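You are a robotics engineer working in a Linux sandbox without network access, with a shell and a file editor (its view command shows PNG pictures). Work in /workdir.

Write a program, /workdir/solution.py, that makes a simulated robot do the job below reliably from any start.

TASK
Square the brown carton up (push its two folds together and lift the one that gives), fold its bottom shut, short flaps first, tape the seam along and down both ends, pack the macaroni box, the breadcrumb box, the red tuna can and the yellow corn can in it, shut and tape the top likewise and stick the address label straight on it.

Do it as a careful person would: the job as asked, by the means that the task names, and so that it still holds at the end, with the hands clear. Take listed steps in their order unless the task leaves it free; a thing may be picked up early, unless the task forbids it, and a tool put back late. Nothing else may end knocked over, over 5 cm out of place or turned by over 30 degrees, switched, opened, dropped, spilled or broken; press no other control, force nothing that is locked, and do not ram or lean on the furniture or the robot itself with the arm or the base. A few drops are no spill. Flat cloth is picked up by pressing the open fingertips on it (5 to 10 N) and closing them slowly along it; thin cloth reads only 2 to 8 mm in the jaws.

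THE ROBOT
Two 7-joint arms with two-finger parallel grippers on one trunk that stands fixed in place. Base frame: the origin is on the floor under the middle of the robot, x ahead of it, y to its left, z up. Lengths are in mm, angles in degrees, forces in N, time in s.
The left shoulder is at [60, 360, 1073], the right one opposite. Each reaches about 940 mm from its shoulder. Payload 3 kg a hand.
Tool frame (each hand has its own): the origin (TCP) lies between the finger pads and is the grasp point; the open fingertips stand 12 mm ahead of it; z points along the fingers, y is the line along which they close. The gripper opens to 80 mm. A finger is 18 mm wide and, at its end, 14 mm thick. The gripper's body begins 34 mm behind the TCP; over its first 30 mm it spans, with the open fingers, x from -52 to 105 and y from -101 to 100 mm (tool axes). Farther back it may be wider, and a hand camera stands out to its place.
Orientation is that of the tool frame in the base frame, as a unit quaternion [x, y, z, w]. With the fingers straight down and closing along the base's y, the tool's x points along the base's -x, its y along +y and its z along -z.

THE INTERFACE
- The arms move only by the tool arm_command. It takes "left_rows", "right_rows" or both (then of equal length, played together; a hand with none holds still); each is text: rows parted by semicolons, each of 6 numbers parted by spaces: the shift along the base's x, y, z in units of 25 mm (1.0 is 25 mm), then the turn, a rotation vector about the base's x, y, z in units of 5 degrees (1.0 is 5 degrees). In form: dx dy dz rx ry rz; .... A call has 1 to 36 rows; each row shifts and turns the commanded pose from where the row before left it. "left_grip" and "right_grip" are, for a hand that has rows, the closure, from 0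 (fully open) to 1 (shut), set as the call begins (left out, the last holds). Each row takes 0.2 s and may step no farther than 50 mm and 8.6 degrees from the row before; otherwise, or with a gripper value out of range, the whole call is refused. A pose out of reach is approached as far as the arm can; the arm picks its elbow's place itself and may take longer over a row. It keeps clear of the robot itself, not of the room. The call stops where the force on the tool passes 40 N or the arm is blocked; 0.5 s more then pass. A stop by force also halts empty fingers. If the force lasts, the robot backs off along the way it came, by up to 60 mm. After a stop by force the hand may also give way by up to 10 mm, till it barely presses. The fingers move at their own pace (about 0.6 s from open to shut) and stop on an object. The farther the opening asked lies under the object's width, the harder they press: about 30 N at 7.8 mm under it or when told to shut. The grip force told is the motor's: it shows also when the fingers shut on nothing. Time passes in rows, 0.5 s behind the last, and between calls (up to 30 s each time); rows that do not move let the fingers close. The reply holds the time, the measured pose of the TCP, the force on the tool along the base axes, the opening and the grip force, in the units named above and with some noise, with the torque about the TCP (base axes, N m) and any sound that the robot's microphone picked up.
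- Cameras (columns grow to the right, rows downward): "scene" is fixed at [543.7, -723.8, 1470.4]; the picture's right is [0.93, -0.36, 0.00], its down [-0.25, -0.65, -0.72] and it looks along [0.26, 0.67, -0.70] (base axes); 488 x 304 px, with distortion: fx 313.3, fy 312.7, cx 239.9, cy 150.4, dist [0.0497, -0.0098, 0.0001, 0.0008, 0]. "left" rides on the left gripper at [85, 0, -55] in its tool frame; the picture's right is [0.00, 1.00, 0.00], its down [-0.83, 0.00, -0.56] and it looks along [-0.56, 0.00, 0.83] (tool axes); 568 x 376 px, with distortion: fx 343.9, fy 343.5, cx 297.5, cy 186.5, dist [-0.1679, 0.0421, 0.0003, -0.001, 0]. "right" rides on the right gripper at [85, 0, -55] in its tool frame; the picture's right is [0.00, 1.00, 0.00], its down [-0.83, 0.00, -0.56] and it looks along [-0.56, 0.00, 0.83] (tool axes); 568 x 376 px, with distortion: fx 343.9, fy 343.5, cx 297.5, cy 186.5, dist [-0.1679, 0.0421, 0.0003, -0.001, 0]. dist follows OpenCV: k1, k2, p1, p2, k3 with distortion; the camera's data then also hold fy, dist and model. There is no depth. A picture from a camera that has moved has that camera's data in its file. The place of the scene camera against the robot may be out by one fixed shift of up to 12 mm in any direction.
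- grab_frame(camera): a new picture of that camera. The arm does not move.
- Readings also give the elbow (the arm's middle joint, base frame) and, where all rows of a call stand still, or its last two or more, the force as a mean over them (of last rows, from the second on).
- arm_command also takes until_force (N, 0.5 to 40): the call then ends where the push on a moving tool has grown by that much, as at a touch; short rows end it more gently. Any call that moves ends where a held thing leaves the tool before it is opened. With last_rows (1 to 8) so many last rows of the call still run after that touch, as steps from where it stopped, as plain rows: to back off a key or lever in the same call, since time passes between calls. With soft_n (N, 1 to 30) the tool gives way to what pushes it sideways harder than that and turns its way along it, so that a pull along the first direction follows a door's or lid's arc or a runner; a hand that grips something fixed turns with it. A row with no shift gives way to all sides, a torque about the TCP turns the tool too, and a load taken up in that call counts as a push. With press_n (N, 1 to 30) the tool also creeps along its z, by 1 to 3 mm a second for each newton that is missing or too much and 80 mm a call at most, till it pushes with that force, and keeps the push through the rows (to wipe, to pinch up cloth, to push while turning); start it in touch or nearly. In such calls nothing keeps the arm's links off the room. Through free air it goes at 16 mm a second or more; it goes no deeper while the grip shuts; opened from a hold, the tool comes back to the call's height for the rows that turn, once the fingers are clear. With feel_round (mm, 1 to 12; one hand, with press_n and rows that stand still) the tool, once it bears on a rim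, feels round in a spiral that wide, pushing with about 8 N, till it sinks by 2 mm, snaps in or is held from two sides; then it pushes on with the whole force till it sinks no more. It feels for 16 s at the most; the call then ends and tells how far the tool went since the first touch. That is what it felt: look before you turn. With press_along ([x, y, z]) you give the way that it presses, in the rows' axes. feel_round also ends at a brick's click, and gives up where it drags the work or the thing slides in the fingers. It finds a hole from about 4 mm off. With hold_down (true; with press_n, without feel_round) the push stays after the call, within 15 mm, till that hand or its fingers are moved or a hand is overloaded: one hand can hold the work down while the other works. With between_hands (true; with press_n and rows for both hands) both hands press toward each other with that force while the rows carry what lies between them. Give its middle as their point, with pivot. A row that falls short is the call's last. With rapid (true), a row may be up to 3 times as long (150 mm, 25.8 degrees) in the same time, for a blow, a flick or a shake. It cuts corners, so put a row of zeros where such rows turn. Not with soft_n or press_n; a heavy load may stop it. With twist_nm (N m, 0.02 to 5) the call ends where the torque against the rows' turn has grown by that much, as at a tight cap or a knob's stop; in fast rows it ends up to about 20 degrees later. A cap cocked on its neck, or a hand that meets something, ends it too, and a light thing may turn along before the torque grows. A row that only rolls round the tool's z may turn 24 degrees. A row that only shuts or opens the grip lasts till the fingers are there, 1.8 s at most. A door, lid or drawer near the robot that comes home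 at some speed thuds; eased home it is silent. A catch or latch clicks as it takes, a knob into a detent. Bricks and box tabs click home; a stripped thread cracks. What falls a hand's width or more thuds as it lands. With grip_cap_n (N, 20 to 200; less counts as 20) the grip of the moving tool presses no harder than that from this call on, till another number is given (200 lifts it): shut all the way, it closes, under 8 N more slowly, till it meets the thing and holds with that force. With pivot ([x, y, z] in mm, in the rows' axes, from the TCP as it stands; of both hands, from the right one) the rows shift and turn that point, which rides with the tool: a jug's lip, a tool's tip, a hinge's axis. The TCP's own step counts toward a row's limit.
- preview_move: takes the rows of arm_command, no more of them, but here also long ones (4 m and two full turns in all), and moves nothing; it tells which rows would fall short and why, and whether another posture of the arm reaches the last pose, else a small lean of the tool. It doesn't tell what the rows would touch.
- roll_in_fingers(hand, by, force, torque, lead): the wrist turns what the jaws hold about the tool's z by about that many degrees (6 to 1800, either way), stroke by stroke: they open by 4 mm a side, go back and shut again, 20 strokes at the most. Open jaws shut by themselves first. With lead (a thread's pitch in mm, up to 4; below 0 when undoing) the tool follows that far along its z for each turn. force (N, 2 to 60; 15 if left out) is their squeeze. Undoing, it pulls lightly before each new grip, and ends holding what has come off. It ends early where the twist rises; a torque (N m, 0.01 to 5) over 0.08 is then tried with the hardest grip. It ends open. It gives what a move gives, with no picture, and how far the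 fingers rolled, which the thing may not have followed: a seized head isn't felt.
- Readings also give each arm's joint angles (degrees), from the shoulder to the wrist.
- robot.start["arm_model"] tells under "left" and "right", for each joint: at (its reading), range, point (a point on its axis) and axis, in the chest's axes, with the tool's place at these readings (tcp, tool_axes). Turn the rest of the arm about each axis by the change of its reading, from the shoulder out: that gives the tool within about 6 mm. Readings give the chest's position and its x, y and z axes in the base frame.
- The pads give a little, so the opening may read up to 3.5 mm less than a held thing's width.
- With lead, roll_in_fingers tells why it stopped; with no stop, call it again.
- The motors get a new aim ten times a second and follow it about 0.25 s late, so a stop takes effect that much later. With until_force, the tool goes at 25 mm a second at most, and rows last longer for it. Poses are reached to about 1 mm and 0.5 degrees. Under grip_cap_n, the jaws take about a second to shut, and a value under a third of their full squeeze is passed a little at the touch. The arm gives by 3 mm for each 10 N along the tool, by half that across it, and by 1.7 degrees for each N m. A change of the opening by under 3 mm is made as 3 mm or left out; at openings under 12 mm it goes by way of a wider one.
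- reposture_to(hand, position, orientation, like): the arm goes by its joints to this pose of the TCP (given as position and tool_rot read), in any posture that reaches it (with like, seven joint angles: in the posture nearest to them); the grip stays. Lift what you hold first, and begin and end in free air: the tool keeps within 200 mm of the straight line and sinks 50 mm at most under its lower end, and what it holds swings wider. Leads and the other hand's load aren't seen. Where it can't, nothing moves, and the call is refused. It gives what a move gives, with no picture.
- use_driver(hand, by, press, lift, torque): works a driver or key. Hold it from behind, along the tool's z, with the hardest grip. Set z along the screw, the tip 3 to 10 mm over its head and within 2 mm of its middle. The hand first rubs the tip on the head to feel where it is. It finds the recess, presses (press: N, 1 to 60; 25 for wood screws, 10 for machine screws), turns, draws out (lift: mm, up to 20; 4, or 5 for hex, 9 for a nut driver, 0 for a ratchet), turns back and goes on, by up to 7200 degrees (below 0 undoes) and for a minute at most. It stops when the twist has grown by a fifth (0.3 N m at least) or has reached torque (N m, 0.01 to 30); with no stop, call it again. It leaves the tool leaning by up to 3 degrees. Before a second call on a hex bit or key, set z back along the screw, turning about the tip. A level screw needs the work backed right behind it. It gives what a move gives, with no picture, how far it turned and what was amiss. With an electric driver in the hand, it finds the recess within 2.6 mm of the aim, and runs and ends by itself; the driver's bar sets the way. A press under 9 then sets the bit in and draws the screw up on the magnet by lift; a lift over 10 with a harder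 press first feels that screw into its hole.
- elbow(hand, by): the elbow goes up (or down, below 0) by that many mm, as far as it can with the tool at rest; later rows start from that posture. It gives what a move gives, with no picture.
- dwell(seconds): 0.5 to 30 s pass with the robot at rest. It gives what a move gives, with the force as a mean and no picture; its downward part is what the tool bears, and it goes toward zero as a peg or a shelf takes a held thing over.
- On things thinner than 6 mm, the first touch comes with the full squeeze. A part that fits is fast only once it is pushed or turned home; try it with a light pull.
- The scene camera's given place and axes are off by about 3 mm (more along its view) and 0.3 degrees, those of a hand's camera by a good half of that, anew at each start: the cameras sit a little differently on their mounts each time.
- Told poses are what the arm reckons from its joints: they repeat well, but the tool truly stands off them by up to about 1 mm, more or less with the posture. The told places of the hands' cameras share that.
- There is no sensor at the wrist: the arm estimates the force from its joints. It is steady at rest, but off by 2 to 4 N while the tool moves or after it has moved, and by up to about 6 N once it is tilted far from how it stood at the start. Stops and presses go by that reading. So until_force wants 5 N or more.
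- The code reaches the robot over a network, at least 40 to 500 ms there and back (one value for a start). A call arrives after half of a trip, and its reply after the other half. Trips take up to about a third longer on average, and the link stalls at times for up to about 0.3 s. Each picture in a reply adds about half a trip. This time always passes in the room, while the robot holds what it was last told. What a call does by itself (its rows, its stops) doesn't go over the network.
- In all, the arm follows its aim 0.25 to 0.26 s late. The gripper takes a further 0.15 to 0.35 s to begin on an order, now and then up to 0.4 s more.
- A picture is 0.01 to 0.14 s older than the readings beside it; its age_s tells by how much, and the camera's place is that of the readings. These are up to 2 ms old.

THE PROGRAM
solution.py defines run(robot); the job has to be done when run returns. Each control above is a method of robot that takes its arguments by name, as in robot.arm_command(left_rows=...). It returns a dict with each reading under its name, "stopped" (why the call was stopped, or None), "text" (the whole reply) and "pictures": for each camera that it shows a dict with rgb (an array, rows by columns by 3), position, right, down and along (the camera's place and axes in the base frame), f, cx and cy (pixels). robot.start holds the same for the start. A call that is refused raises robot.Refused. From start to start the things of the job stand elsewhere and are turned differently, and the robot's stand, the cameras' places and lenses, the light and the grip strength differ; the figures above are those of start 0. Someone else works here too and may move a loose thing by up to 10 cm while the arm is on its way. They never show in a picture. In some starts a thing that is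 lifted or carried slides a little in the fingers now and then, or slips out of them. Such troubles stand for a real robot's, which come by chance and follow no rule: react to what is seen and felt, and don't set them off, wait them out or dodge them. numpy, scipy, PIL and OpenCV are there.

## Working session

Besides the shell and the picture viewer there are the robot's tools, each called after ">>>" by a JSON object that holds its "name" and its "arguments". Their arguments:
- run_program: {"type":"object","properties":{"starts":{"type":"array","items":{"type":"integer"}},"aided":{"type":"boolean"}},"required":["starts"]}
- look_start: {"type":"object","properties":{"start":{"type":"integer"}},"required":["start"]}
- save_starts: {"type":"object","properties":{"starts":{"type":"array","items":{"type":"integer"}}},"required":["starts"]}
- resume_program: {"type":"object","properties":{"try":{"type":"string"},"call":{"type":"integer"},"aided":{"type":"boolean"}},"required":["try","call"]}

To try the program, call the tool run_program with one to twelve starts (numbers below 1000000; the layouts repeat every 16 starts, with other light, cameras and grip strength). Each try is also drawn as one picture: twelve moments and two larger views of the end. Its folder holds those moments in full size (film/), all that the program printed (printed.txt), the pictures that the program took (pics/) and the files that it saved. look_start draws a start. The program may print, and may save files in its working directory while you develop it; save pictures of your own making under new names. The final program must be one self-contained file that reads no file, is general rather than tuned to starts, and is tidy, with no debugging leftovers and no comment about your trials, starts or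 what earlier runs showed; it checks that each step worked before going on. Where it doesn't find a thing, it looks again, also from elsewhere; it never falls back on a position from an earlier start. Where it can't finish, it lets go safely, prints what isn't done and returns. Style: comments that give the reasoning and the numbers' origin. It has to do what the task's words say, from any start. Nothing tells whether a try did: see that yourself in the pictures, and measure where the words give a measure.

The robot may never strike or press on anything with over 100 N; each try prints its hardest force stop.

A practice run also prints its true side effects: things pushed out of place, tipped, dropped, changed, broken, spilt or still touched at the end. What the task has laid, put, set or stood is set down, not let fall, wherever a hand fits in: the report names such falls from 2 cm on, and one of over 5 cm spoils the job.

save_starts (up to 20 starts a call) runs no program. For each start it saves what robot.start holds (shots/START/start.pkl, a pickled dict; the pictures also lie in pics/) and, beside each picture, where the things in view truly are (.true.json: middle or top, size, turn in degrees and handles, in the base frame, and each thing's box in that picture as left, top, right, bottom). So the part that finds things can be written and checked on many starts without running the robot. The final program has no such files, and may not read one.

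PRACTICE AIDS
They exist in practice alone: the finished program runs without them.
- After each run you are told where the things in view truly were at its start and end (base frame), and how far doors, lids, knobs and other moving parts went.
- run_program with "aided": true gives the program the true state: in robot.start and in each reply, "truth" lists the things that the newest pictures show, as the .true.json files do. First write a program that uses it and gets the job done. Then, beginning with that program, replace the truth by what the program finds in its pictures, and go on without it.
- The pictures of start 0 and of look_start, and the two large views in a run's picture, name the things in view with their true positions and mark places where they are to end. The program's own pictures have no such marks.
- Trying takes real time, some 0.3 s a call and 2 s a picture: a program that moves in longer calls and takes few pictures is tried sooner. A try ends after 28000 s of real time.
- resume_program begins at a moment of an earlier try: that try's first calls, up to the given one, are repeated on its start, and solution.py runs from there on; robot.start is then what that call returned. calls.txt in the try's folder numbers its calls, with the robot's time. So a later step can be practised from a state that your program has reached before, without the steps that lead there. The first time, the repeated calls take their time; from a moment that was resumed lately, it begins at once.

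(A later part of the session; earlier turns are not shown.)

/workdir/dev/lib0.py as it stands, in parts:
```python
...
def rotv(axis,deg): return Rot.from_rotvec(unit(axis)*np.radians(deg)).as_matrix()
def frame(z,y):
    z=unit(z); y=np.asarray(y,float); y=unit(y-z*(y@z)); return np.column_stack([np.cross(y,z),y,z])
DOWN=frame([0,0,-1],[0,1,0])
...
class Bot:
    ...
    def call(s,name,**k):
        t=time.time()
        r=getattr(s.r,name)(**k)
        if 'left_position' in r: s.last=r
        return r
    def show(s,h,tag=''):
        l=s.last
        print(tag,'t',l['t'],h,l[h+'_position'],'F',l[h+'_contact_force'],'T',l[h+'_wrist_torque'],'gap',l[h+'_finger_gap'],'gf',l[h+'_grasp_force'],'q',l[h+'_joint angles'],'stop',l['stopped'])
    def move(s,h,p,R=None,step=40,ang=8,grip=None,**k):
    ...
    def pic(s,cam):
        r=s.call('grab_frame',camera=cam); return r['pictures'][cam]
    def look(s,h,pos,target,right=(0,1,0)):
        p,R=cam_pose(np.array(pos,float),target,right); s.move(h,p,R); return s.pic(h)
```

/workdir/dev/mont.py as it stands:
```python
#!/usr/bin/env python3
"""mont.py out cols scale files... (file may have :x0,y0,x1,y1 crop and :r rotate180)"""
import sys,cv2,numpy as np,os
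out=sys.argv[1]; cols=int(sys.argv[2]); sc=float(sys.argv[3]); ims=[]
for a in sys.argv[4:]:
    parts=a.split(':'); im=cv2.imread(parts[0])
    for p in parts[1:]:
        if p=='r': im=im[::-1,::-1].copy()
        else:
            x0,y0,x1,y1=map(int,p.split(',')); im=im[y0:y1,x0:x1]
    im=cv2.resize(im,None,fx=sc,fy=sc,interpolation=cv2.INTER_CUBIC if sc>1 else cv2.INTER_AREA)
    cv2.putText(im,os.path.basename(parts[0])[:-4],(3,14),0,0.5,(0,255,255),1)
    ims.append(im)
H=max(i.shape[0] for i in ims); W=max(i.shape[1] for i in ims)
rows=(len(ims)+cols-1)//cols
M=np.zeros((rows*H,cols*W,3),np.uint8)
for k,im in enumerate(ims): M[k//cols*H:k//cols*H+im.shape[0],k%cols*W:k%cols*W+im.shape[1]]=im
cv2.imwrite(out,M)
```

View /tmp/a.png

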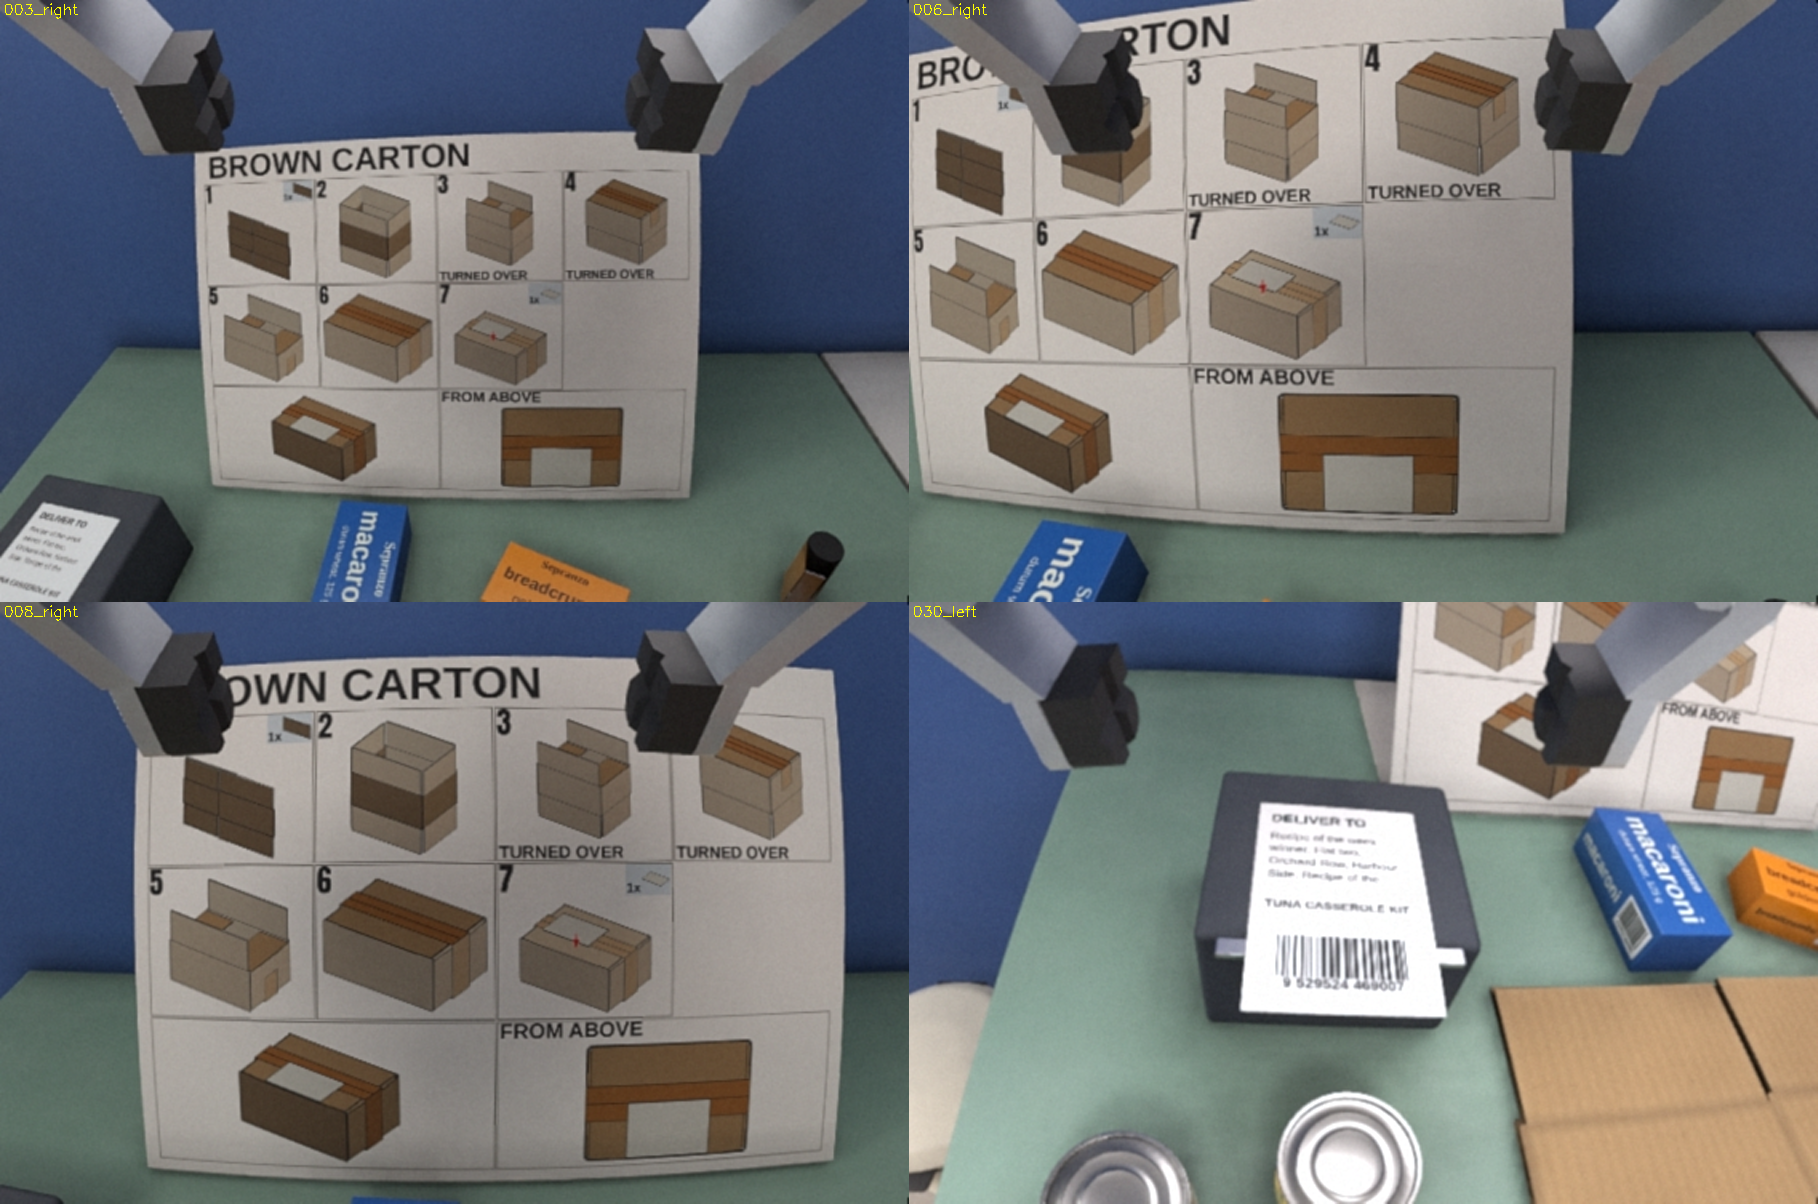

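View /tmp/b.png

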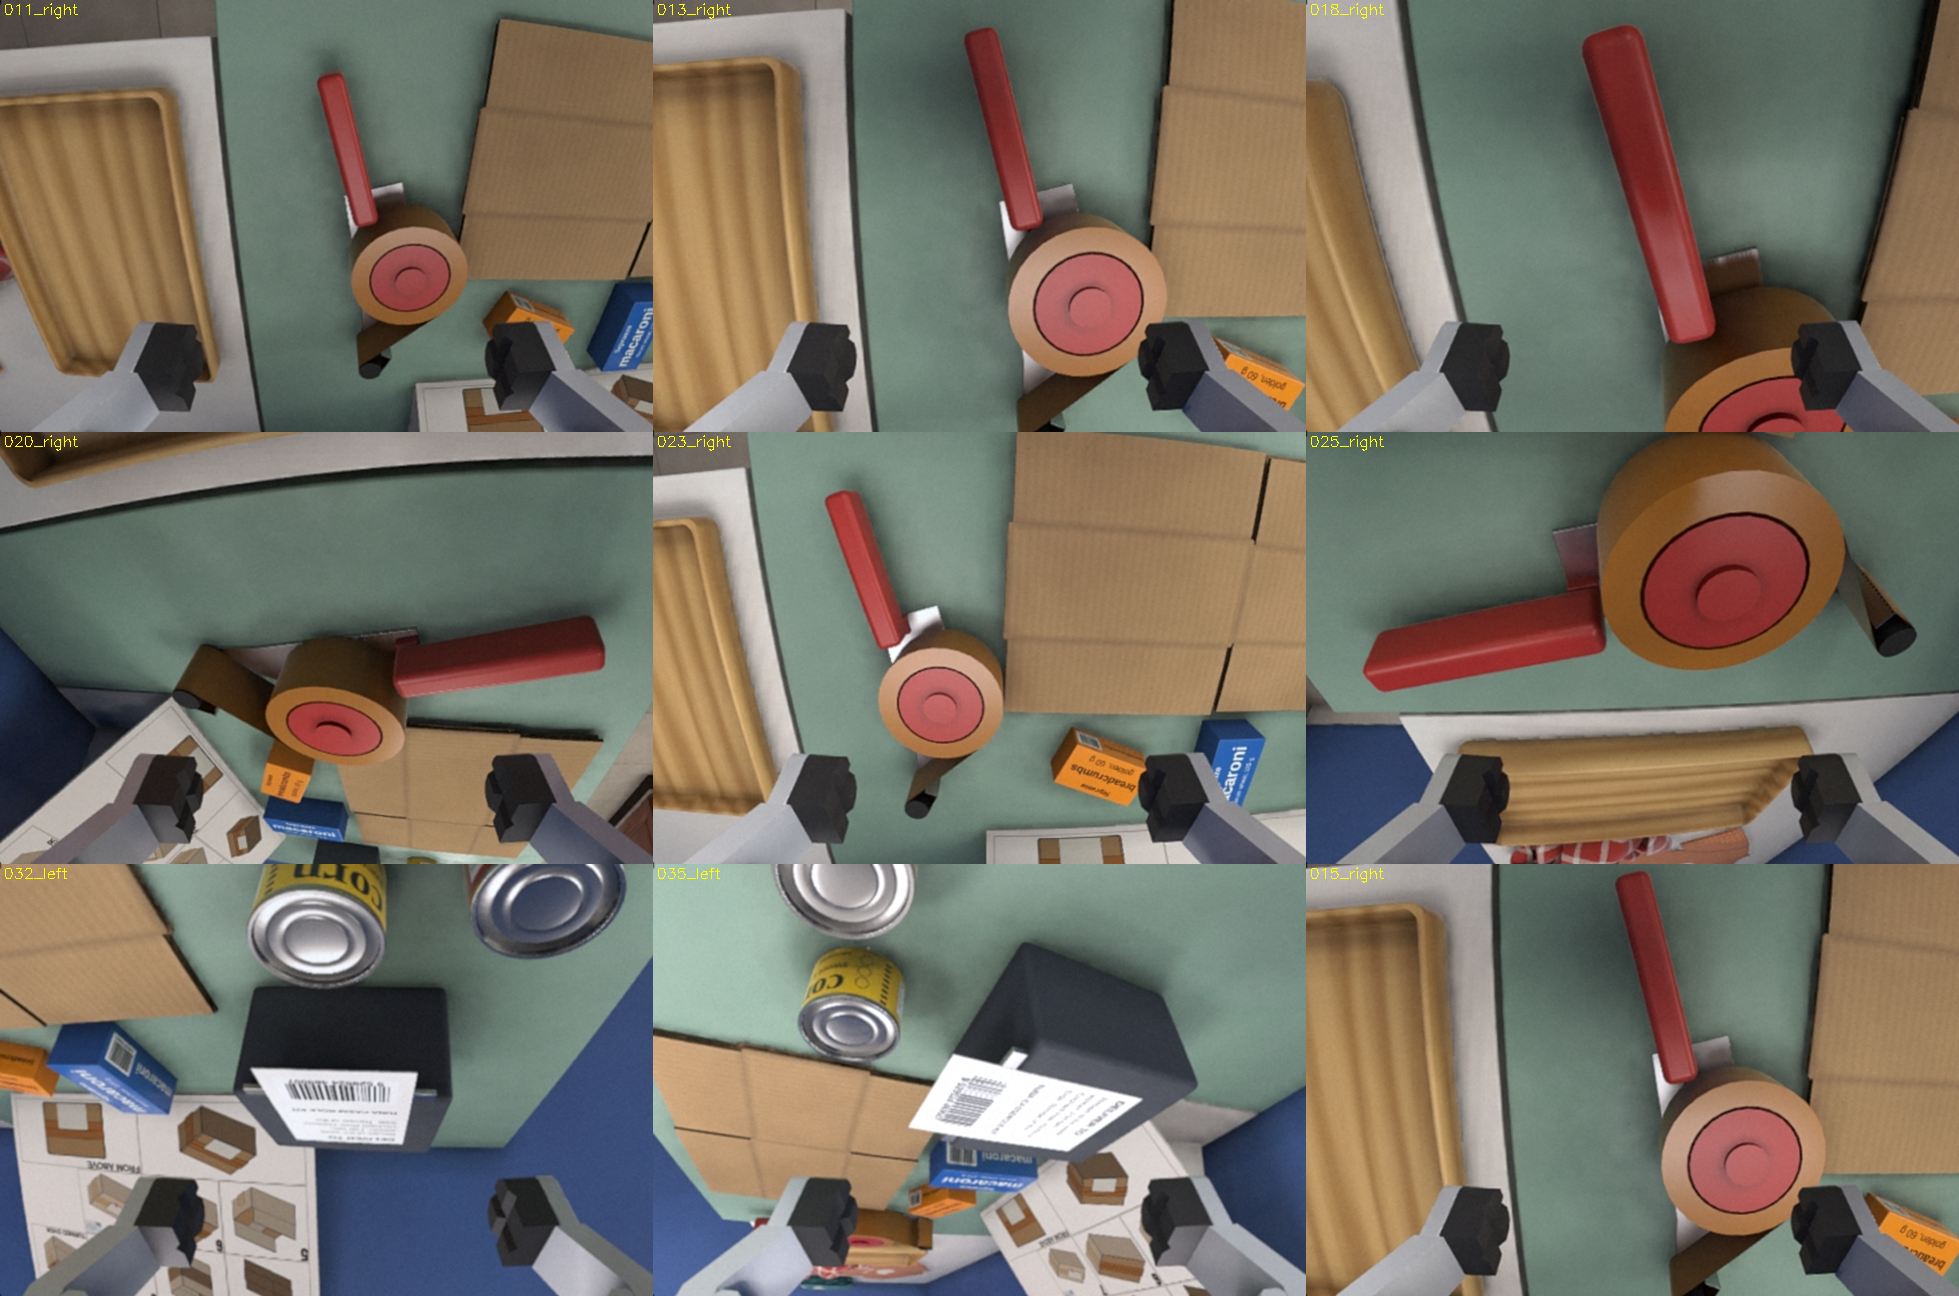

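```bash
cd /workdir/dev && cat > kin.py <<'E'
import numpy as np
from scipy.spatial.transform import Rotation as Rot
def _rot(a,t):
    K=np.array([[0,-a[2],a[1]],[a[2],0,-a[0]],[-a[1],a[0],0]]); return np.eye(3)+np.sin(t)*K+(1-np.cos(t))*K@K
class Kin:
    def __init__(s,start,h):
        m=start['arm_model'][h]; s.q0=np.array(m['at']); s.lim=np.array(m['range']); c=np.array(start['chest position'])
        s.P=np.array(m['point'])+c; s.A=np.array(m['axis']); s.A/=np.linalg.norm(s.A,axis=1)[:,None]
        s.tcp=np.array(m['tcp'])+c; s.R0=Rot.from_matrix(np.array(m['tool_axes']).T).as_matrix()
    def fk(s,q):
        R=np.eye(3); t=np.zeros(3); P=[];A=[]
        for i in range(7):
            P.append(R@s.P[i]+t); A.append(R@s.A[i])
            r=_rot(s.A[i],np.radians(q[i]-s.q0[i])); t=t+R@(s.P[i]-r@s.P[i]); R=R@r
        return R@s.tcp+t,R@s.R0,np.array(P),np.array(A)
    def ik(s,p,R,q,it=60,margin=3):
        q=np.array(q,float); lo=s.lim[:,0]+margin; hi=s.lim[:,1]-margin; lo[3]=max(lo[3],28)
        for k in range(it):
            pp,RR,P,A=s.fk(q)
            e=np.r_[(p-pp)/300,Rot.from_matrix(R@RR.T).as_rotvec()]
            if np.linalg.norm(e)<1e-3: break
            J=np.vstack([np.cross(A,pp-P).T/300,A.T])
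            w=np.ones(7)
            for _ in range(3):
                Jw=J*w; dq=np.degrees(w*(Jw.T@np.linalg.solve(Jw@Jw.T+1e-3*np.eye(6),e)))
                bad=((q<=lo)&(dq<0))|((q>=hi)&(dq>0))
                if not bad.any(): break
                w[bad]=0
            q=np.clip(q+dq*min(1,20/max(1e-9,abs(dq).max())),lo,hi)
        return q,np.linalg.norm(e)*300
E
python3 - <<'E'
import pickle,sys,numpy as np
from kin import *
np.set_printoptions(precision=1,suppress=True)
d=pickle.load(open('../shots/0/start.pkl','rb'))
k=Kin(d,'right')
print(k.fk([48.2, 63.7, -68.1, 95.7, 58.6, 53.3, 48.6])[0],'vs [757.0, -444.8, 896.8]')
print(k.fk([1.2, 73.0, -54.2, 24.9, 43.1, 113.8, -20.9])[0],'vs [754.0, -513.1, 960.0]')
for h in ('left','right'):
    k=Kin(d,h); p,R,P,A=k.fk(np.zeros(7)); print(h,p,'\n',R,'\n',P,'\n',A)
import json
for i in (1,7,13):
    for c in ('scene','right'):
        for t in json.load(open(f'../shots/{i}/pics/000_{c}.true.json'))['things']:
            if 'gun' in t['name']: print(i,t)
E
cat > e2.py <<'E'
def run(robot):
    b=Bot(robot)
    # hand geometry: right hand seen by the left camera
    b.move('right',[500,-120,1000],DOWN)
    b.look('left',[500,230,1070],[500,-120,1070],right=(-1,0,0))
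    b.move('right',[500,-120,1000],rotv([0,0,1],90)@DOWN)
    b.pic('left')
    b.move('right',[500,-120,1000],rotv([0,0,1],0)@DOWN)
    b.move('right',[500,-120,1000],rotv([0,0,1],-90)@DOWN,grip=1)
    b.pic('left')
    b.move('right',[500,-100,1070],frame([0,1,0],[1,0,0]),grip=0)
    b.pic('left')
    b.move('right',[500,-300,1070],DOWN)
    b.move('left',[500,250,1070],DOWN)
    b.look('right',[640,-500,1080],[740,-500,780])
    b.look('right',[700,-560,1000],[790,-500,780])
    b.look('right',[700,-440,1000],[790,-500,780])
    b.pic('scene')
    print([t for t in b.last['truth'] if 'gun' in t['name']])
E
cat lib0.py e2.py > ../solution.py
```

```text
[ 757.5 -444.9  896.7] vs [757.0, -444.8, 896.8]
[ 753.9 -512.8  959.8] vs [754.0, -513.1, 960.0]
left [ -27.9  360.  1980.2] 
 [[ 1.  0.  0.]
 [-0.  1.  0.]
 [-0. -0.  1.]] 
 [[  60.1  360.  1073.1]
 [  60.1  360.  1073.1]
 [  60.   360.  1389.1]
 [ 142.6  360.  1389.1]
 [  60.1  360.  1773.2]
 [  60.1  360.  1773.2]
 [ -27.9  360.  1880.2]] 
 [[ 0.  0. -1.]
 [ 0.  1.  0.]
 [-0. -0. -1.]
 [ 0.  1. -0.]
 [-0.  0. -1.]
 [-0.  1. -0.]
 [-0. -0. -1.]]
right [ -27.7 -360.  1980.1] 
 [[ 1.  0.  0.]
 [-0.  1.  0.]
 [-0. -0.  1.]] 
 [[  60.1 -360.  1073.1]
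 [  60.1 -360.  1073.1]
 [  60.2 -360.  1389.1]
 [ 142.7 -360.  1389.1]
 [  60.2 -360.  1773.1]
 [  60.2 -360.  1773.1]
 [ -27.8 -359.9 1880.1]] 
 [[ 0.  0.  1.]
 [ 0.  1.  0.]
 [ 0.  0.  1.]
 [ 0.  1. -0.]
 [ 0.  0.  1.]
 [ 0.  1. -0.]
 [ 0.  0.  1.]]
1 {'name': 'red tape gun', 'centre': [747.0, -646.0, 779.0], 'size': [307.0, 125.0, 58.0], 'yaw': 10.0, 'tilt': 0, 'foot_top_z': [750.0, 808.0], 'handles': [[658.0, -679.0, 779.0]], 'box': [301, 254, 396, 307]}
1 {'name': 'red tape gun', 'centre': [747.0, -646.0, 779.0], 'size': [307.0, 125.0, 58.0], 'yaw': 10.0, 'tilt': 0, 'foot_top_z': [750.0, 808.0], 'handles': [[658.0, -679.0, 779.0]], 'box': [58, 209, 204, 380]}
7 {'name': 'red tape gun', 'centre': [751.0, -632.0, 779.0], 'size': [307.0, 125.0, 58.0], 'yaw': 17.0, 'tilt': 0, 'foot_top_z': [750.0, 808.0], 'handles': [[667.0, -676.0, 779.0]], 'box': [281, 202, 371, 306]}
7 {'name': 'red tape gun', 'centre': [751.0, -632.0, 779.0], 'size': [307.0, 125.0, 58.0], 'yaw': 17.0, 'tilt': 0, 'foot_top_z': [750.0, 808.0], 'handles': [[667.0, -676.0, 779.0]], 'box': [31, 208, 189, 375]}
13 {'name': 'red tape gun', 'centre': [742.0, -518.0, 779.0], 'size': [307.0, 125.0, 58.0], 'yaw': 9.0, 'tilt': 0, 'foot_top_z': [750.0, 808.0], 'handles': [[652.0, -549.0, 779.0]], 'box': [245, 218, 352, 307]}
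13 {'name': 'red tape gun', 'centre': [742.0, -518.0, 779.0], 'size': [307.0, 125.0, 58.0], 'yaw': 9.0, 'tilt': 0, 'foot_top_z': [750.0, 808.0], 'handles': [[652.0, -549.0, 779.0]], 'box': [102, 92, 231, 302]}
```

>>> {"name": "run_program", "arguments": {"starts": [11], "aided": true}}

```text
start 11: the program ran to its end; ended at 33 s after 19 calls; force stops 0; side effects: none; picture: runs/003_start11/film.png
truly, at the start (base frame, mm): brown carton middle [723.0, -125.0, 752.0], turned -90.0 degrees; macaroni box middle [917.0, -98.0, 770.0], turned 162.0 degrees; brown carton inside top [678.0, -125.0, 828.0], turned -90.0 degrees; breadcrumb box middle [922.0, -239.0, 767.0], turned 145.0 degrees; red tuna can middle [578.0, 109.0, 769.0], turned 2.0 degrees; yellow corn can middle [645.0, 199.0, 771.0], turned 38.0 degrees; address label middle [848.0, 145.0, 825.0], turned -90.0 degrees; brown carton back bottom flap middle [634.0, -275.0, 761.0], turned to 0.0 degrees (shut 90.0, open 0.0); brown carton back wall middle [723.0, -275.0, 761.0], turned to 178.0 degrees (shut 90.0, open 0.0); brown carton front bottom flap middle [634.0, -125.0, 752.0], turned to 0.0 degrees (shut 90.0, open 0.0); brown carton left bottom flap middle [638.0, -90.0, 758.0], turned to 0.0 degrees (shut 90.0, open 0.0); brown carton back top flap middle [812.0, -275.0, 761.0], turned to 0.0 degrees (shut 90.0, open 0.0); brown carton left wall middle [723.0, -90.0, 758.0], turned to 2.0 degrees (shut 90.0, open 0.0); red tape gun middle [747.0, -496.0, 779.0], turned 10.0 degrees; brown carton front top flap middle [812.0, -125.0, 752.0], turned to 0.0 degrees (shut 90.0, open 0.0); label feeder middle [874.0, 145.0, 787.0], turned -90.0 degrees
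truly, at the end (base frame, mm): macaroni box middle [917.0, -98.0, 770.0], turned 162.0 degrees; brown carton inside top [678.0, -125.0, 828.0], turned -90.0 degrees; breadcrumb box middle [922.0, -239.0, 767.0], turned 145.0 degrees; red tuna can middle [578.0, 109.0, 769.0], turned 2.0 degrees; yellow corn can middle [645.0, 199.0, 771.0], turned 38.0 degrees; address label middle [848.0, 145.0, 825.0], turned -90.0 degrees; red tape gun middle [747.0, -496.0, 779.0], turned 10.0 degrees; brown carton right top flap middle [808.0, -310.0, 754.0], turned to -0.0 degrees (shut 90.0, open 0.0); brown carton right wall middle [723.0, -311.0, 754.0], turned to 2.0 degrees (shut 90.0, open 0.0); brown carton back top flap middle [812.0, -275.0, 761.0], turned to 0.0 degrees (shut 90.0, open 0.0); brown carton back wall middle [723.0, -275.0, 761.0], turned to 178.0 degrees (shut 90.0, open 0.0); brown carton right bottom flap middle [638.0, -310.0, 754.0], turned to -0.0 degrees (shut 90.0, open 0.0); brown carton back bottom flap middle [634.0, -275.0, 761.0], turned to 0.0 degrees (shut 90.0, open 0.0); wooden linen tray middle [803.0, -758.0, 767.0], turned -90.0 degrees; brown carton front top flap middle [812.0, -125.0, 752.0], turned to 0.0 degrees (shut 90.0, open 0.0); brown carton front bottom flap middle [634.0, -125.0, 752.0], turned to 0.0 degrees (shut 90.0, open 0.0)
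truly, parts that move: brown carton back bottom flap turns from 90 (shut) to 0 (open) degrees: 0 at the start, 0 to 0 on the way, 0 at the end; brown carton back wall turns from 90 (shut) to 0 (open) degrees: 178 at the start, 178 to 178 on the way, 178 at the end; brown carton front bottom flap turns from 90 (shut) to 0 (open) degrees: 0 at the start, 0 to 0 on the way, 0 at the end; brown carton left bottom flap turns from 90 (shut) to 0 (open) degrees: 0 at the start, 0 to 0 on the way, 0 at the end; brown carton back top flap turns from 90 (shut) to 0 (open) degrees: 0 at the start, 0 to 0 on the way, 0 at the end; brown carton left wall turns from 90 (shut) to 0 (open) degrees: 2 at the start, 2 to 2 on the way, 2 at the end; brown carton front top flap turns from 90 (shut) to 0 (open) degrees: 0 at the start, 0 to 0 on the way, 0 at the end; brown carton left top flap turns from 90 (shut) to 0 (open) degrees: 0 at the start, 0 to 0 on the way, 0 at the end
move err 0.4 t 1.6 right [500.0, -120.2, 1000.4] F [-0.7, -1.9, 0.4] T [0.18, -0.1, -0.03] gap 80.0 gf 0.2 q [14.5, -3.0, 14.1, 133.2, 0.8, 49.6, 28.2] stop None
move err 1.9 t 5.8 left [501.0, 138.2, 1031.2] F [2.9, 0.4, -4.6] T [-0.47, -0.41, -0.32] gap 80.0 gf 0.0 q [-12.2, 26.2, 12.9, 136.0, 98.9, 116.8, 20.4] stop None
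move err 0.3 t 8.9 right [500.2, -119.8, 999.9] F [-0.3, -1.8, -0.5] T [0.15, -0.18, -0.03] gap 80.0 gf 0.1 q [16.7, -2.9, 11.9, 133.3, 0.7, 49.4, -62.3] stop None
move err 0.9 t 12.2 right [500.7, -119.5, 1000.1] F [-0.9, -0.6, 0.2] T [-0.06, -0.1, -0.07] gap 80.0 gf 0.1 q [14.4, -2.7, 14.1, 132.9, 1.0, 49.8, 28.1] stop None
move err 0.8 t 15.2 right [499.3, -120.3, 1000.3] F [-0.8, -0.8, 0.6] T [-0.02, -0.24, -0.04] gap 0.0 gf 30.7 q [12.1, -3.0, 16.5, 133.2, 1.0, 49.8, 118.1] stop None
move err 1.0 t 18.5 right [500.7, -99.3, 1069.7] F [-1.4, -0.5, 1.5] T [-0.35, -0.04, -0.55] gap 79.7 gf 0.1 q [11.2, 0.7, -3.3, 140.8, 96.1, 85.1, 37.8] stop None
move err 0.3 t 22.3 right [500.3, -299.9, 1070.0] F [-0.1, -0.8, 0.9] T [0.09, 0.0, -0.18] gap 79.7 gf 0.1 q [7.9, -17.4, -0.1, 137.6, -0.2, 60.2, 7.4] stop None
move err 1.5 t 26.5 left [499.3, 248.7, 1070.2] F [0.5, -1.1, -1.3] T [0.05, -0.06, 0.07] gap 80.0 gf 0.0 q [-1.7, -16.5, 15.1, 136.1, 4.9, 60.2, 10.4] stop None
move err 1.3 t 28.8 right [706.4, -500.7, 1005.1] F [-1.8, -1.1, -0.1] T [0.09, -0.08, -0.3] gap 79.7 gf 0.0 q [-4.6, 33.9, -9.3, 77.8, 1.9, 83.8, -13.1] stop None
move err 2.0 t 30.3 right [771.0, -537.3, 929.5] F [-2.0, -1.5, -1.7] T [-0.07, -0.06, -0.14] gap 79.7 gf 0.1 q [-14.2, 56.4, -3.9, 49.9, 11.0, 89.0, -25.3] stop None
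move err 1.1 t 32.6 right [771.2, -463.8, 931.7] F [0.4, -0.8, -0.5] T [-0.01, 0.24, -0.05] gap 79.7 gf 0.0 q [3.7, 47.7, -13.6, 67.1, -3.0, 77.2, 1.2] stop None
[{'name': 'red tape gun', 'centre': [747.0, -496.0, 779.0], 'size': [307.0, 125.0, 58.0], 'yaw': 10.0, 'tilt': 0, 'foot_top_z': [750.0, 808.0], 'handles': [[658.0, -530.0, 779.0]]}]
```

```bash
cd /workdir; P=runs/003_start11/pics; ls $P | grep png | tr '\n' ' '; dev/mont.py /tmp/a.png 2 1.4 $(ls $P/*left.png | tail -4) $(ls $P/*right.png | tail -2)
```

```text
000_left.png 000_right.png 000_scene.png 004_left.png 006_left.png 010_left.png 013_left.png 018_right.png 020_right.png 023_right.png 024_scene.png 
```

View /tmp/a.png

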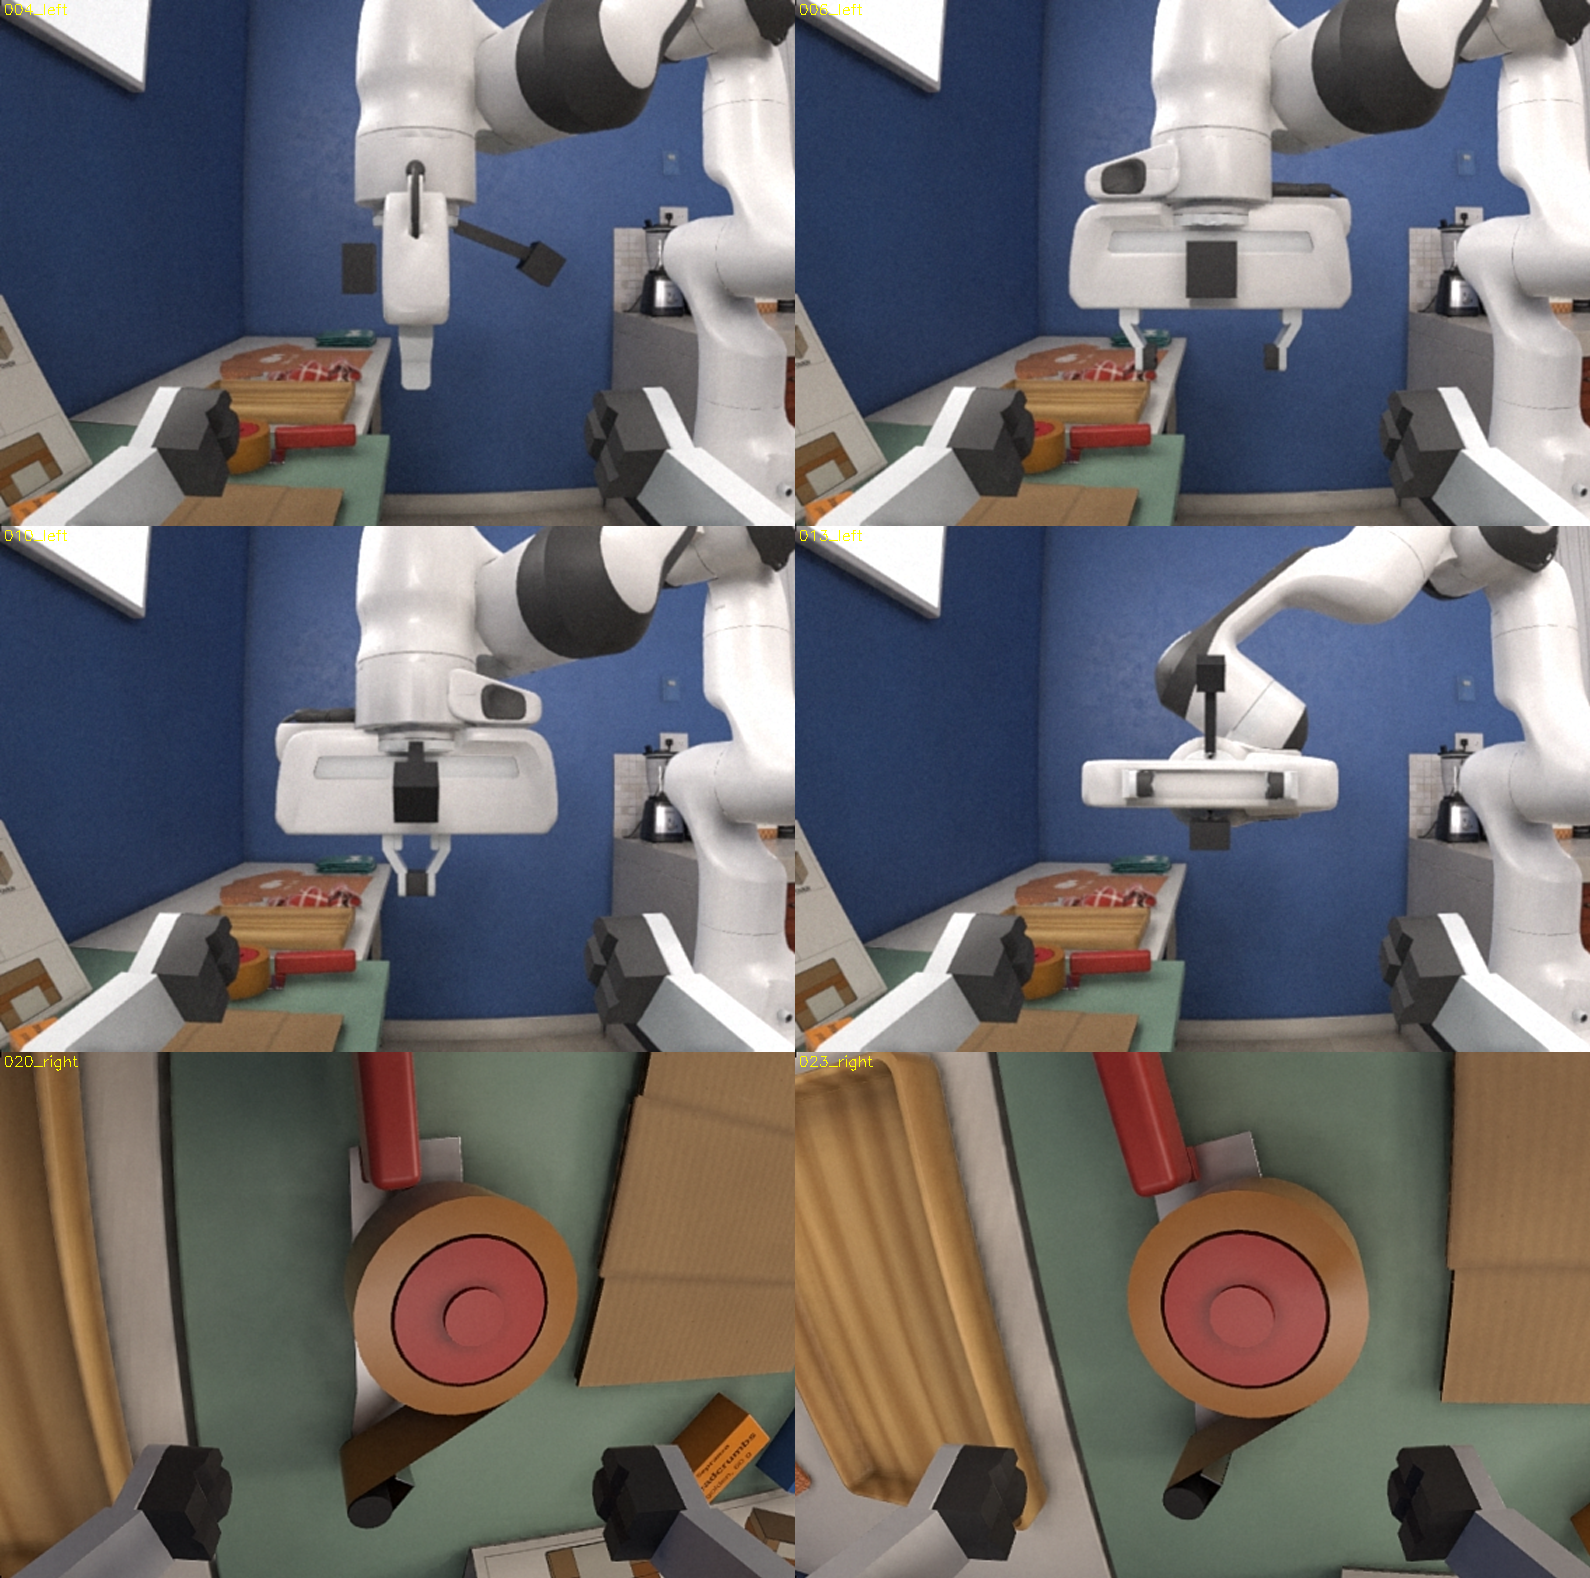

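```bash
cd /workdir/dev && cat > e3.py <<'E'
def run(robot):
    b=Bot(robot)
    a=np.radians(10); gx=np.array([np.cos(a),np.sin(a),0]); gy=np.array([-np.sin(a),np.cos(a),0])
    H=np.array([658,-530,779.])+gx*35
    R=frame([0,0,-1],gy)
    b.move('right',H+[0,0,80],R); b.move('right',H,R); b.pic('right')
    b.move('right',H,R,grip=1); b.call('dwell',seconds=1); b.show('right')
    b.move('right',H+[0,0,100],R,step=15); b.call('dwell',seconds=1); b.show('right'); b.pic('right')
    # nose toward +y
    R2=rotv([0,0,1],80)@R
    P=np.array([520,-230,1000.])
    b.move('right',[600,-400,1000],R)
    b.move('right',P,R2); b.pic('right')
    nose=P+[8,200,0]
    b.look('left',nose+[0,170,10],nose+[0,0,-15],right=(-1,0,0))
    b.look('left',nose+[-100,140,20],nose+[0,-10,-15],right=(-1,-1,0))
    b.look('left',nose+[-140,70,30],nose+[0,-10,-15],right=(0,-1,0))
    b.look('left',nose+[-20,30,170],nose+[15,-10,0],right=(-1,0,0))
    b.move('left',[520,250,1100])
    b.move('right',P+[0,0,0],rotv([0,0,1],-40)@R2)
    nose=P+rotv([0,0,1],-40)@[8,200,0]
    b.look('left',nose+[-20,20,170],nose+[15,-10,0],right=(-1,0,0))
    b.move('left',[520,250,1100])
    b.move('right',P+[0,0,0],rotv([0,0,1],50)@R2)
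    nose=P+rotv([0,0,1],50)@[8,200,0]
    b.look('left',nose+[60,160,20],nose+[0,0,-10],right=(-1,0,0))
    b.pic('right')
    b.pic('scene')
    print([t for t in b.last['truth'] if 'gun' in t['name']])
E
cat lib0.py e3.py > ../solution.py
```

```text
(no output)
```

>>> {"name": "run_program", "arguments": {"starts": [11], "aided": true}}

```text
start 11: the program ran to its end; ended at 42 s after 29 calls; force stops 0; side effects: kit tape gun is still touched; picture: runs/004_start11/film.png
truly, at the start (base frame, mm): brown carton middle [723.0, -125.0, 752.0], turned -90.0 degrees; macaroni box middle [917.0, -98.0, 770.0], turned 162.0 degrees; brown carton inside top [678.0, -125.0, 828.0], turned -90.0 degrees; breadcrumb box middle [922.0, -239.0, 767.0], turned 145.0 degrees; red tuna can middle [578.0, 109.0, 769.0], turned 2.0 degrees; yellow corn can middle [645.0, 199.0, 771.0], turned 38.0 degrees; address label middle [848.0, 145.0, 825.0], turned -90.0 degrees; brown carton back bottom flap middle [634.0, -275.0, 761.0], turned to 0.0 degrees (shut 90.0, open 0.0); brown carton back wall middle [723.0, -275.0, 761.0], turned to 178.0 degrees (shut 90.0, open 0.0); brown carton front bottom flap middle [634.0, -125.0, 752.0], turned to 0.0 degrees (shut 90.0, open 0.0); brown carton left bottom flap middle [638.0, -90.0, 758.0], turned to 0.0 degrees (shut 90.0, open 0.0); brown carton back top flap middle [812.0, -275.0, 761.0], turned to 0.0 degrees (shut 90.0, open 0.0); brown carton left wall middle [723.0, -90.0, 758.0], turned to 2.0 degrees (shut 90.0, open 0.0); red tape gun middle [747.0, -496.0, 779.0], turned 10.0 degrees; brown carton front top flap middle [812.0, -125.0, 752.0], turned to 0.0 degrees (shut 90.0, open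 0.0); label feeder middle [874.0, 145.0, 787.0], turned -90.0 degrees
truly, at the end (base frame, mm): macaroni box middle [917.0, -98.0, 770.0], turned 162.0 degrees; brown carton inside top [678.0, -125.0, 828.0], turned -90.0 degrees; breadcrumb box middle [922.0, -239.0, 767.0], turned 145.0 degrees; red tuna can middle [578.0, 109.0, 769.0], turned 2.0 degrees; yellow corn can middle [645.0, 199.0, 771.0], turned 38.0 degrees; address label middle [848.0, 145.0, 825.0], turned -90.0 degrees; red tape gun middle [464.0, -205.0, 1000.0], turned 140.0 degrees; brown carton back bottom flap middle [634.0, -275.0, 761.0], turned to 0.0 degrees (shut 90.0, open 0.0); brown carton front bottom flap middle [634.0, -125.0, 752.0], turned to 0.0 degrees (shut 90.0, open 0.0); brown carton left bottom flap middle [638.0, -90.0, 758.0], turned to 0.0 degrees (shut 90.0, open 0.0); brown carton back wall middle [723.0, -275.0, 761.0], turned to 178.0 degrees (shut 90.0, open 0.0); brown carton left wall middle [723.0, -90.0, 758.0], turned to 2.0 degrees (shut 90.0, open 0.0); brown carton back top flap middle [812.0, -275.0, 761.0], turned to 0.0 degrees (shut 90.0, open 0.0); brown carton front top flap middle [812.0, -125.0, 752.0], turned to 0.0 degrees (shut 90.0, open 0.0); brown carton left top flap middle [808.0, -90.0, 758.0], turned to 0.0 degrees (shut 90.0, open 0.0)
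truly, parts that move: brown carton back bottom flap turns from 90 (shut) to 0 (open) degrees: 0 at the start, 0 to 0 on the way, 0 at the end; brown carton back wall turns from 90 (shut) to 0 (open) degrees: 178 at the start, 178 to 178 on the way, 178 at the end; brown carton front bottom flap turns from 90 (shut) to 0 (open) degrees: 0 at the start, 0 to 0 on the way, 0 at the end; brown carton left bottom flap turns from 90 (shut) to 0 (open) degrees: 0 at the start, 0 to 0 on the way, 0 at the end; brown carton back top flap turns from 90 (shut) to 0 (open) degrees: 0 at the start, 0 to 0 on the way, 0 at the end; brown carton left wall turns from 90 (shut) to 0 (open) degrees: 2 at the start, 2 to 2 on the way, 2 at the end; brown carton front top flap turns from 90 (shut) to 0 (open) degrees: 0 at the start, 0 to 0 on the way, 0 at the end; brown carton right wall turns from 90 (shut) to 0 (open) degrees: 2 at the start, 2 to 2 on the way, 2 at the end
36.2, -26.2] stop None
move err 1.0 t 9.6 right [692.3, -524.0, 880.0] F [-0.5, -0.5, -3.5] T [-0.3, 0.2, -0.09] gap 21.8 gf 42.6 q [-12.3, 31.4, -2.5, 103.7, 2.0, 44.9, -25.9] stop None
 t 11.2 right [692.3, -524.0, 880.0] F [-0.5, -0.5, -3.9] T [-0.29, 0.19, -0.1] gap 21.8 gf 42.8 q [-12.3, 31.3, -2.5, 103.7, 2.1, 44.8, -25.9] stop None
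move err 1.2 t 13.0 right [599.9, -400.9, 999.2] F [0.6, -1.4, -4.7] T [-0.14, 0.37, -0.15] gap 21.8 gf 43.1 q [-4.9, 3.5, 0.6, 125.4, 0.1, 51.0, -14.4] stop None
move err 1.2 t 15.9 right [519.3, -229.5, 1000.8] F [-0.1, -0.7, -3.7] T [-0.43, -0.18, 0.07] gap 21.8 gf 43.0 q [6.7, -7.0, 9.2, 137.9, 1.1, 48.7, -74.6] stop None
move err 1.0 t 20.2 left [528.6, 54.1, 957.8] F [3.2, 0.3, -5.2] T [-0.59, -0.26, -0.38] gap 80.0 gf 0.1 q [-8.8, 37.6, 19.8, 125.9, 100.6, 101.1, 16.7] stop None
move err 0.2 t 22.0 left [473.2, 39.5, 963.1] F [2.7, -0.8, -5.3] T [-0.5, -0.52, -0.19] gap 80.0 gf 0.1 q [-10.4, 26.2, 32.2, 151.3, 141.1, 99.8, -5.3] stop None
move err 0.1 t 23.6 left [453.7, -4.4, 967.1] F [2.0, -1.4, -4.9] T [-0.27, -0.61, 0.09] gap 80.0 gf 0.1 q [-28.5, 55.3, 63.3, 152.7, 163.7, 104.6, -40.3] stop None
move err 87.9 t 25.2 left [476.3, 1.9, 1001.5] F [1.2, -0.8, -4.2] T [-0.31, -0.45, -0.01] gap 80.0 gf 0.1 q [-56.3, 73.4, 82.1, 147.4, 164.0, 48.4, -69.3] stop None
move err 0.6 t 27.4 left [520.3, 250.1, 1100.5] F [0.8, -0.8, -5.4] T [-0.44, -0.6, 0.02] gap 80.0 gf 0.0 q [-99.1, 74.2, 104.5, 146.7, 142.4, 7.8, -36.4] stop None
move err 0.9 t 29.3 right [520.7, -229.6, 999.7] F [-0.2, -1.2, -4.4] T [-0.25, 0.17, -0.02] gap 21.8 gf 43.3 q [4.6, -6.6, 11.2, 137.4, 1.8, 49.0, -35.3] stop None
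move err 1.3 t 32.5 left [652.9, -39.5, 1074.2] F [0.9, -0.7, -4.2] T [-0.34, -0.2, -0.04] gap 80.0 gf 0.1 q [-13.2, 24.9, 49.1, 106.7, 31.1, 27.7, 91.3] stop None
move err 1.5 t 34.9 left [520.7, 250.0, 1098.7] F [0.4, 0.5, -4.0] T [-0.37, -0.29, -0.17] gap 80.0 gf 0.0 q [-42.6, -23.4, 38.3, 139.3, 65.5, 70.7, 51.2] stop None
move err 0.2 t 37.9 right [520.0, -230.0, 1000.2] F [0.0, -0.3, -3.7] T [-0.11, -0.27, -0.06] gap 21.8 gf 42.6 q [10.2, -6.7, 5.6, 137.6, 0.8, 49.0, -124.2] stop None
move err 0.7 t 41.3 left [400.1, -14.0, 965.4] F [3.3, 2.5, -3.9] T [-0.28, -0.26, -0.4] gap 80.0 gf 0.0 q [-22.8, 41.3, 44.4, 133.7, 84.9, 87.6, 20.2] stop None
[{'name': 'red tape gun', 'centre': [464.0, -205.0, 1000.0], 'size': [307.0, 125.0, 58.0], 'yaw': 140.0, 'tilt': 0, 'foot_top_z': [971.0, 1030.0], 'handles': [[546.0, -252.0, 1001.0]]}]
```

```bash
cd /workdir; P=runs/004_start11/pics; ls $P | grep png | tr '\n' ' '; dev/mont.py /tmp/a.png 3 1.15 $(ls $P/*left.png | tail -6) $(ls $P/*right.png | tail -3)
```

```text
000_left.png 000_right.png 000_scene.png 003_right.png 010_right.png 013_right.png 016_left.png 018_left.png 020_left.png 022_left.png 028_left.png 033_left.png 034_right.png 035_scene.png 
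```

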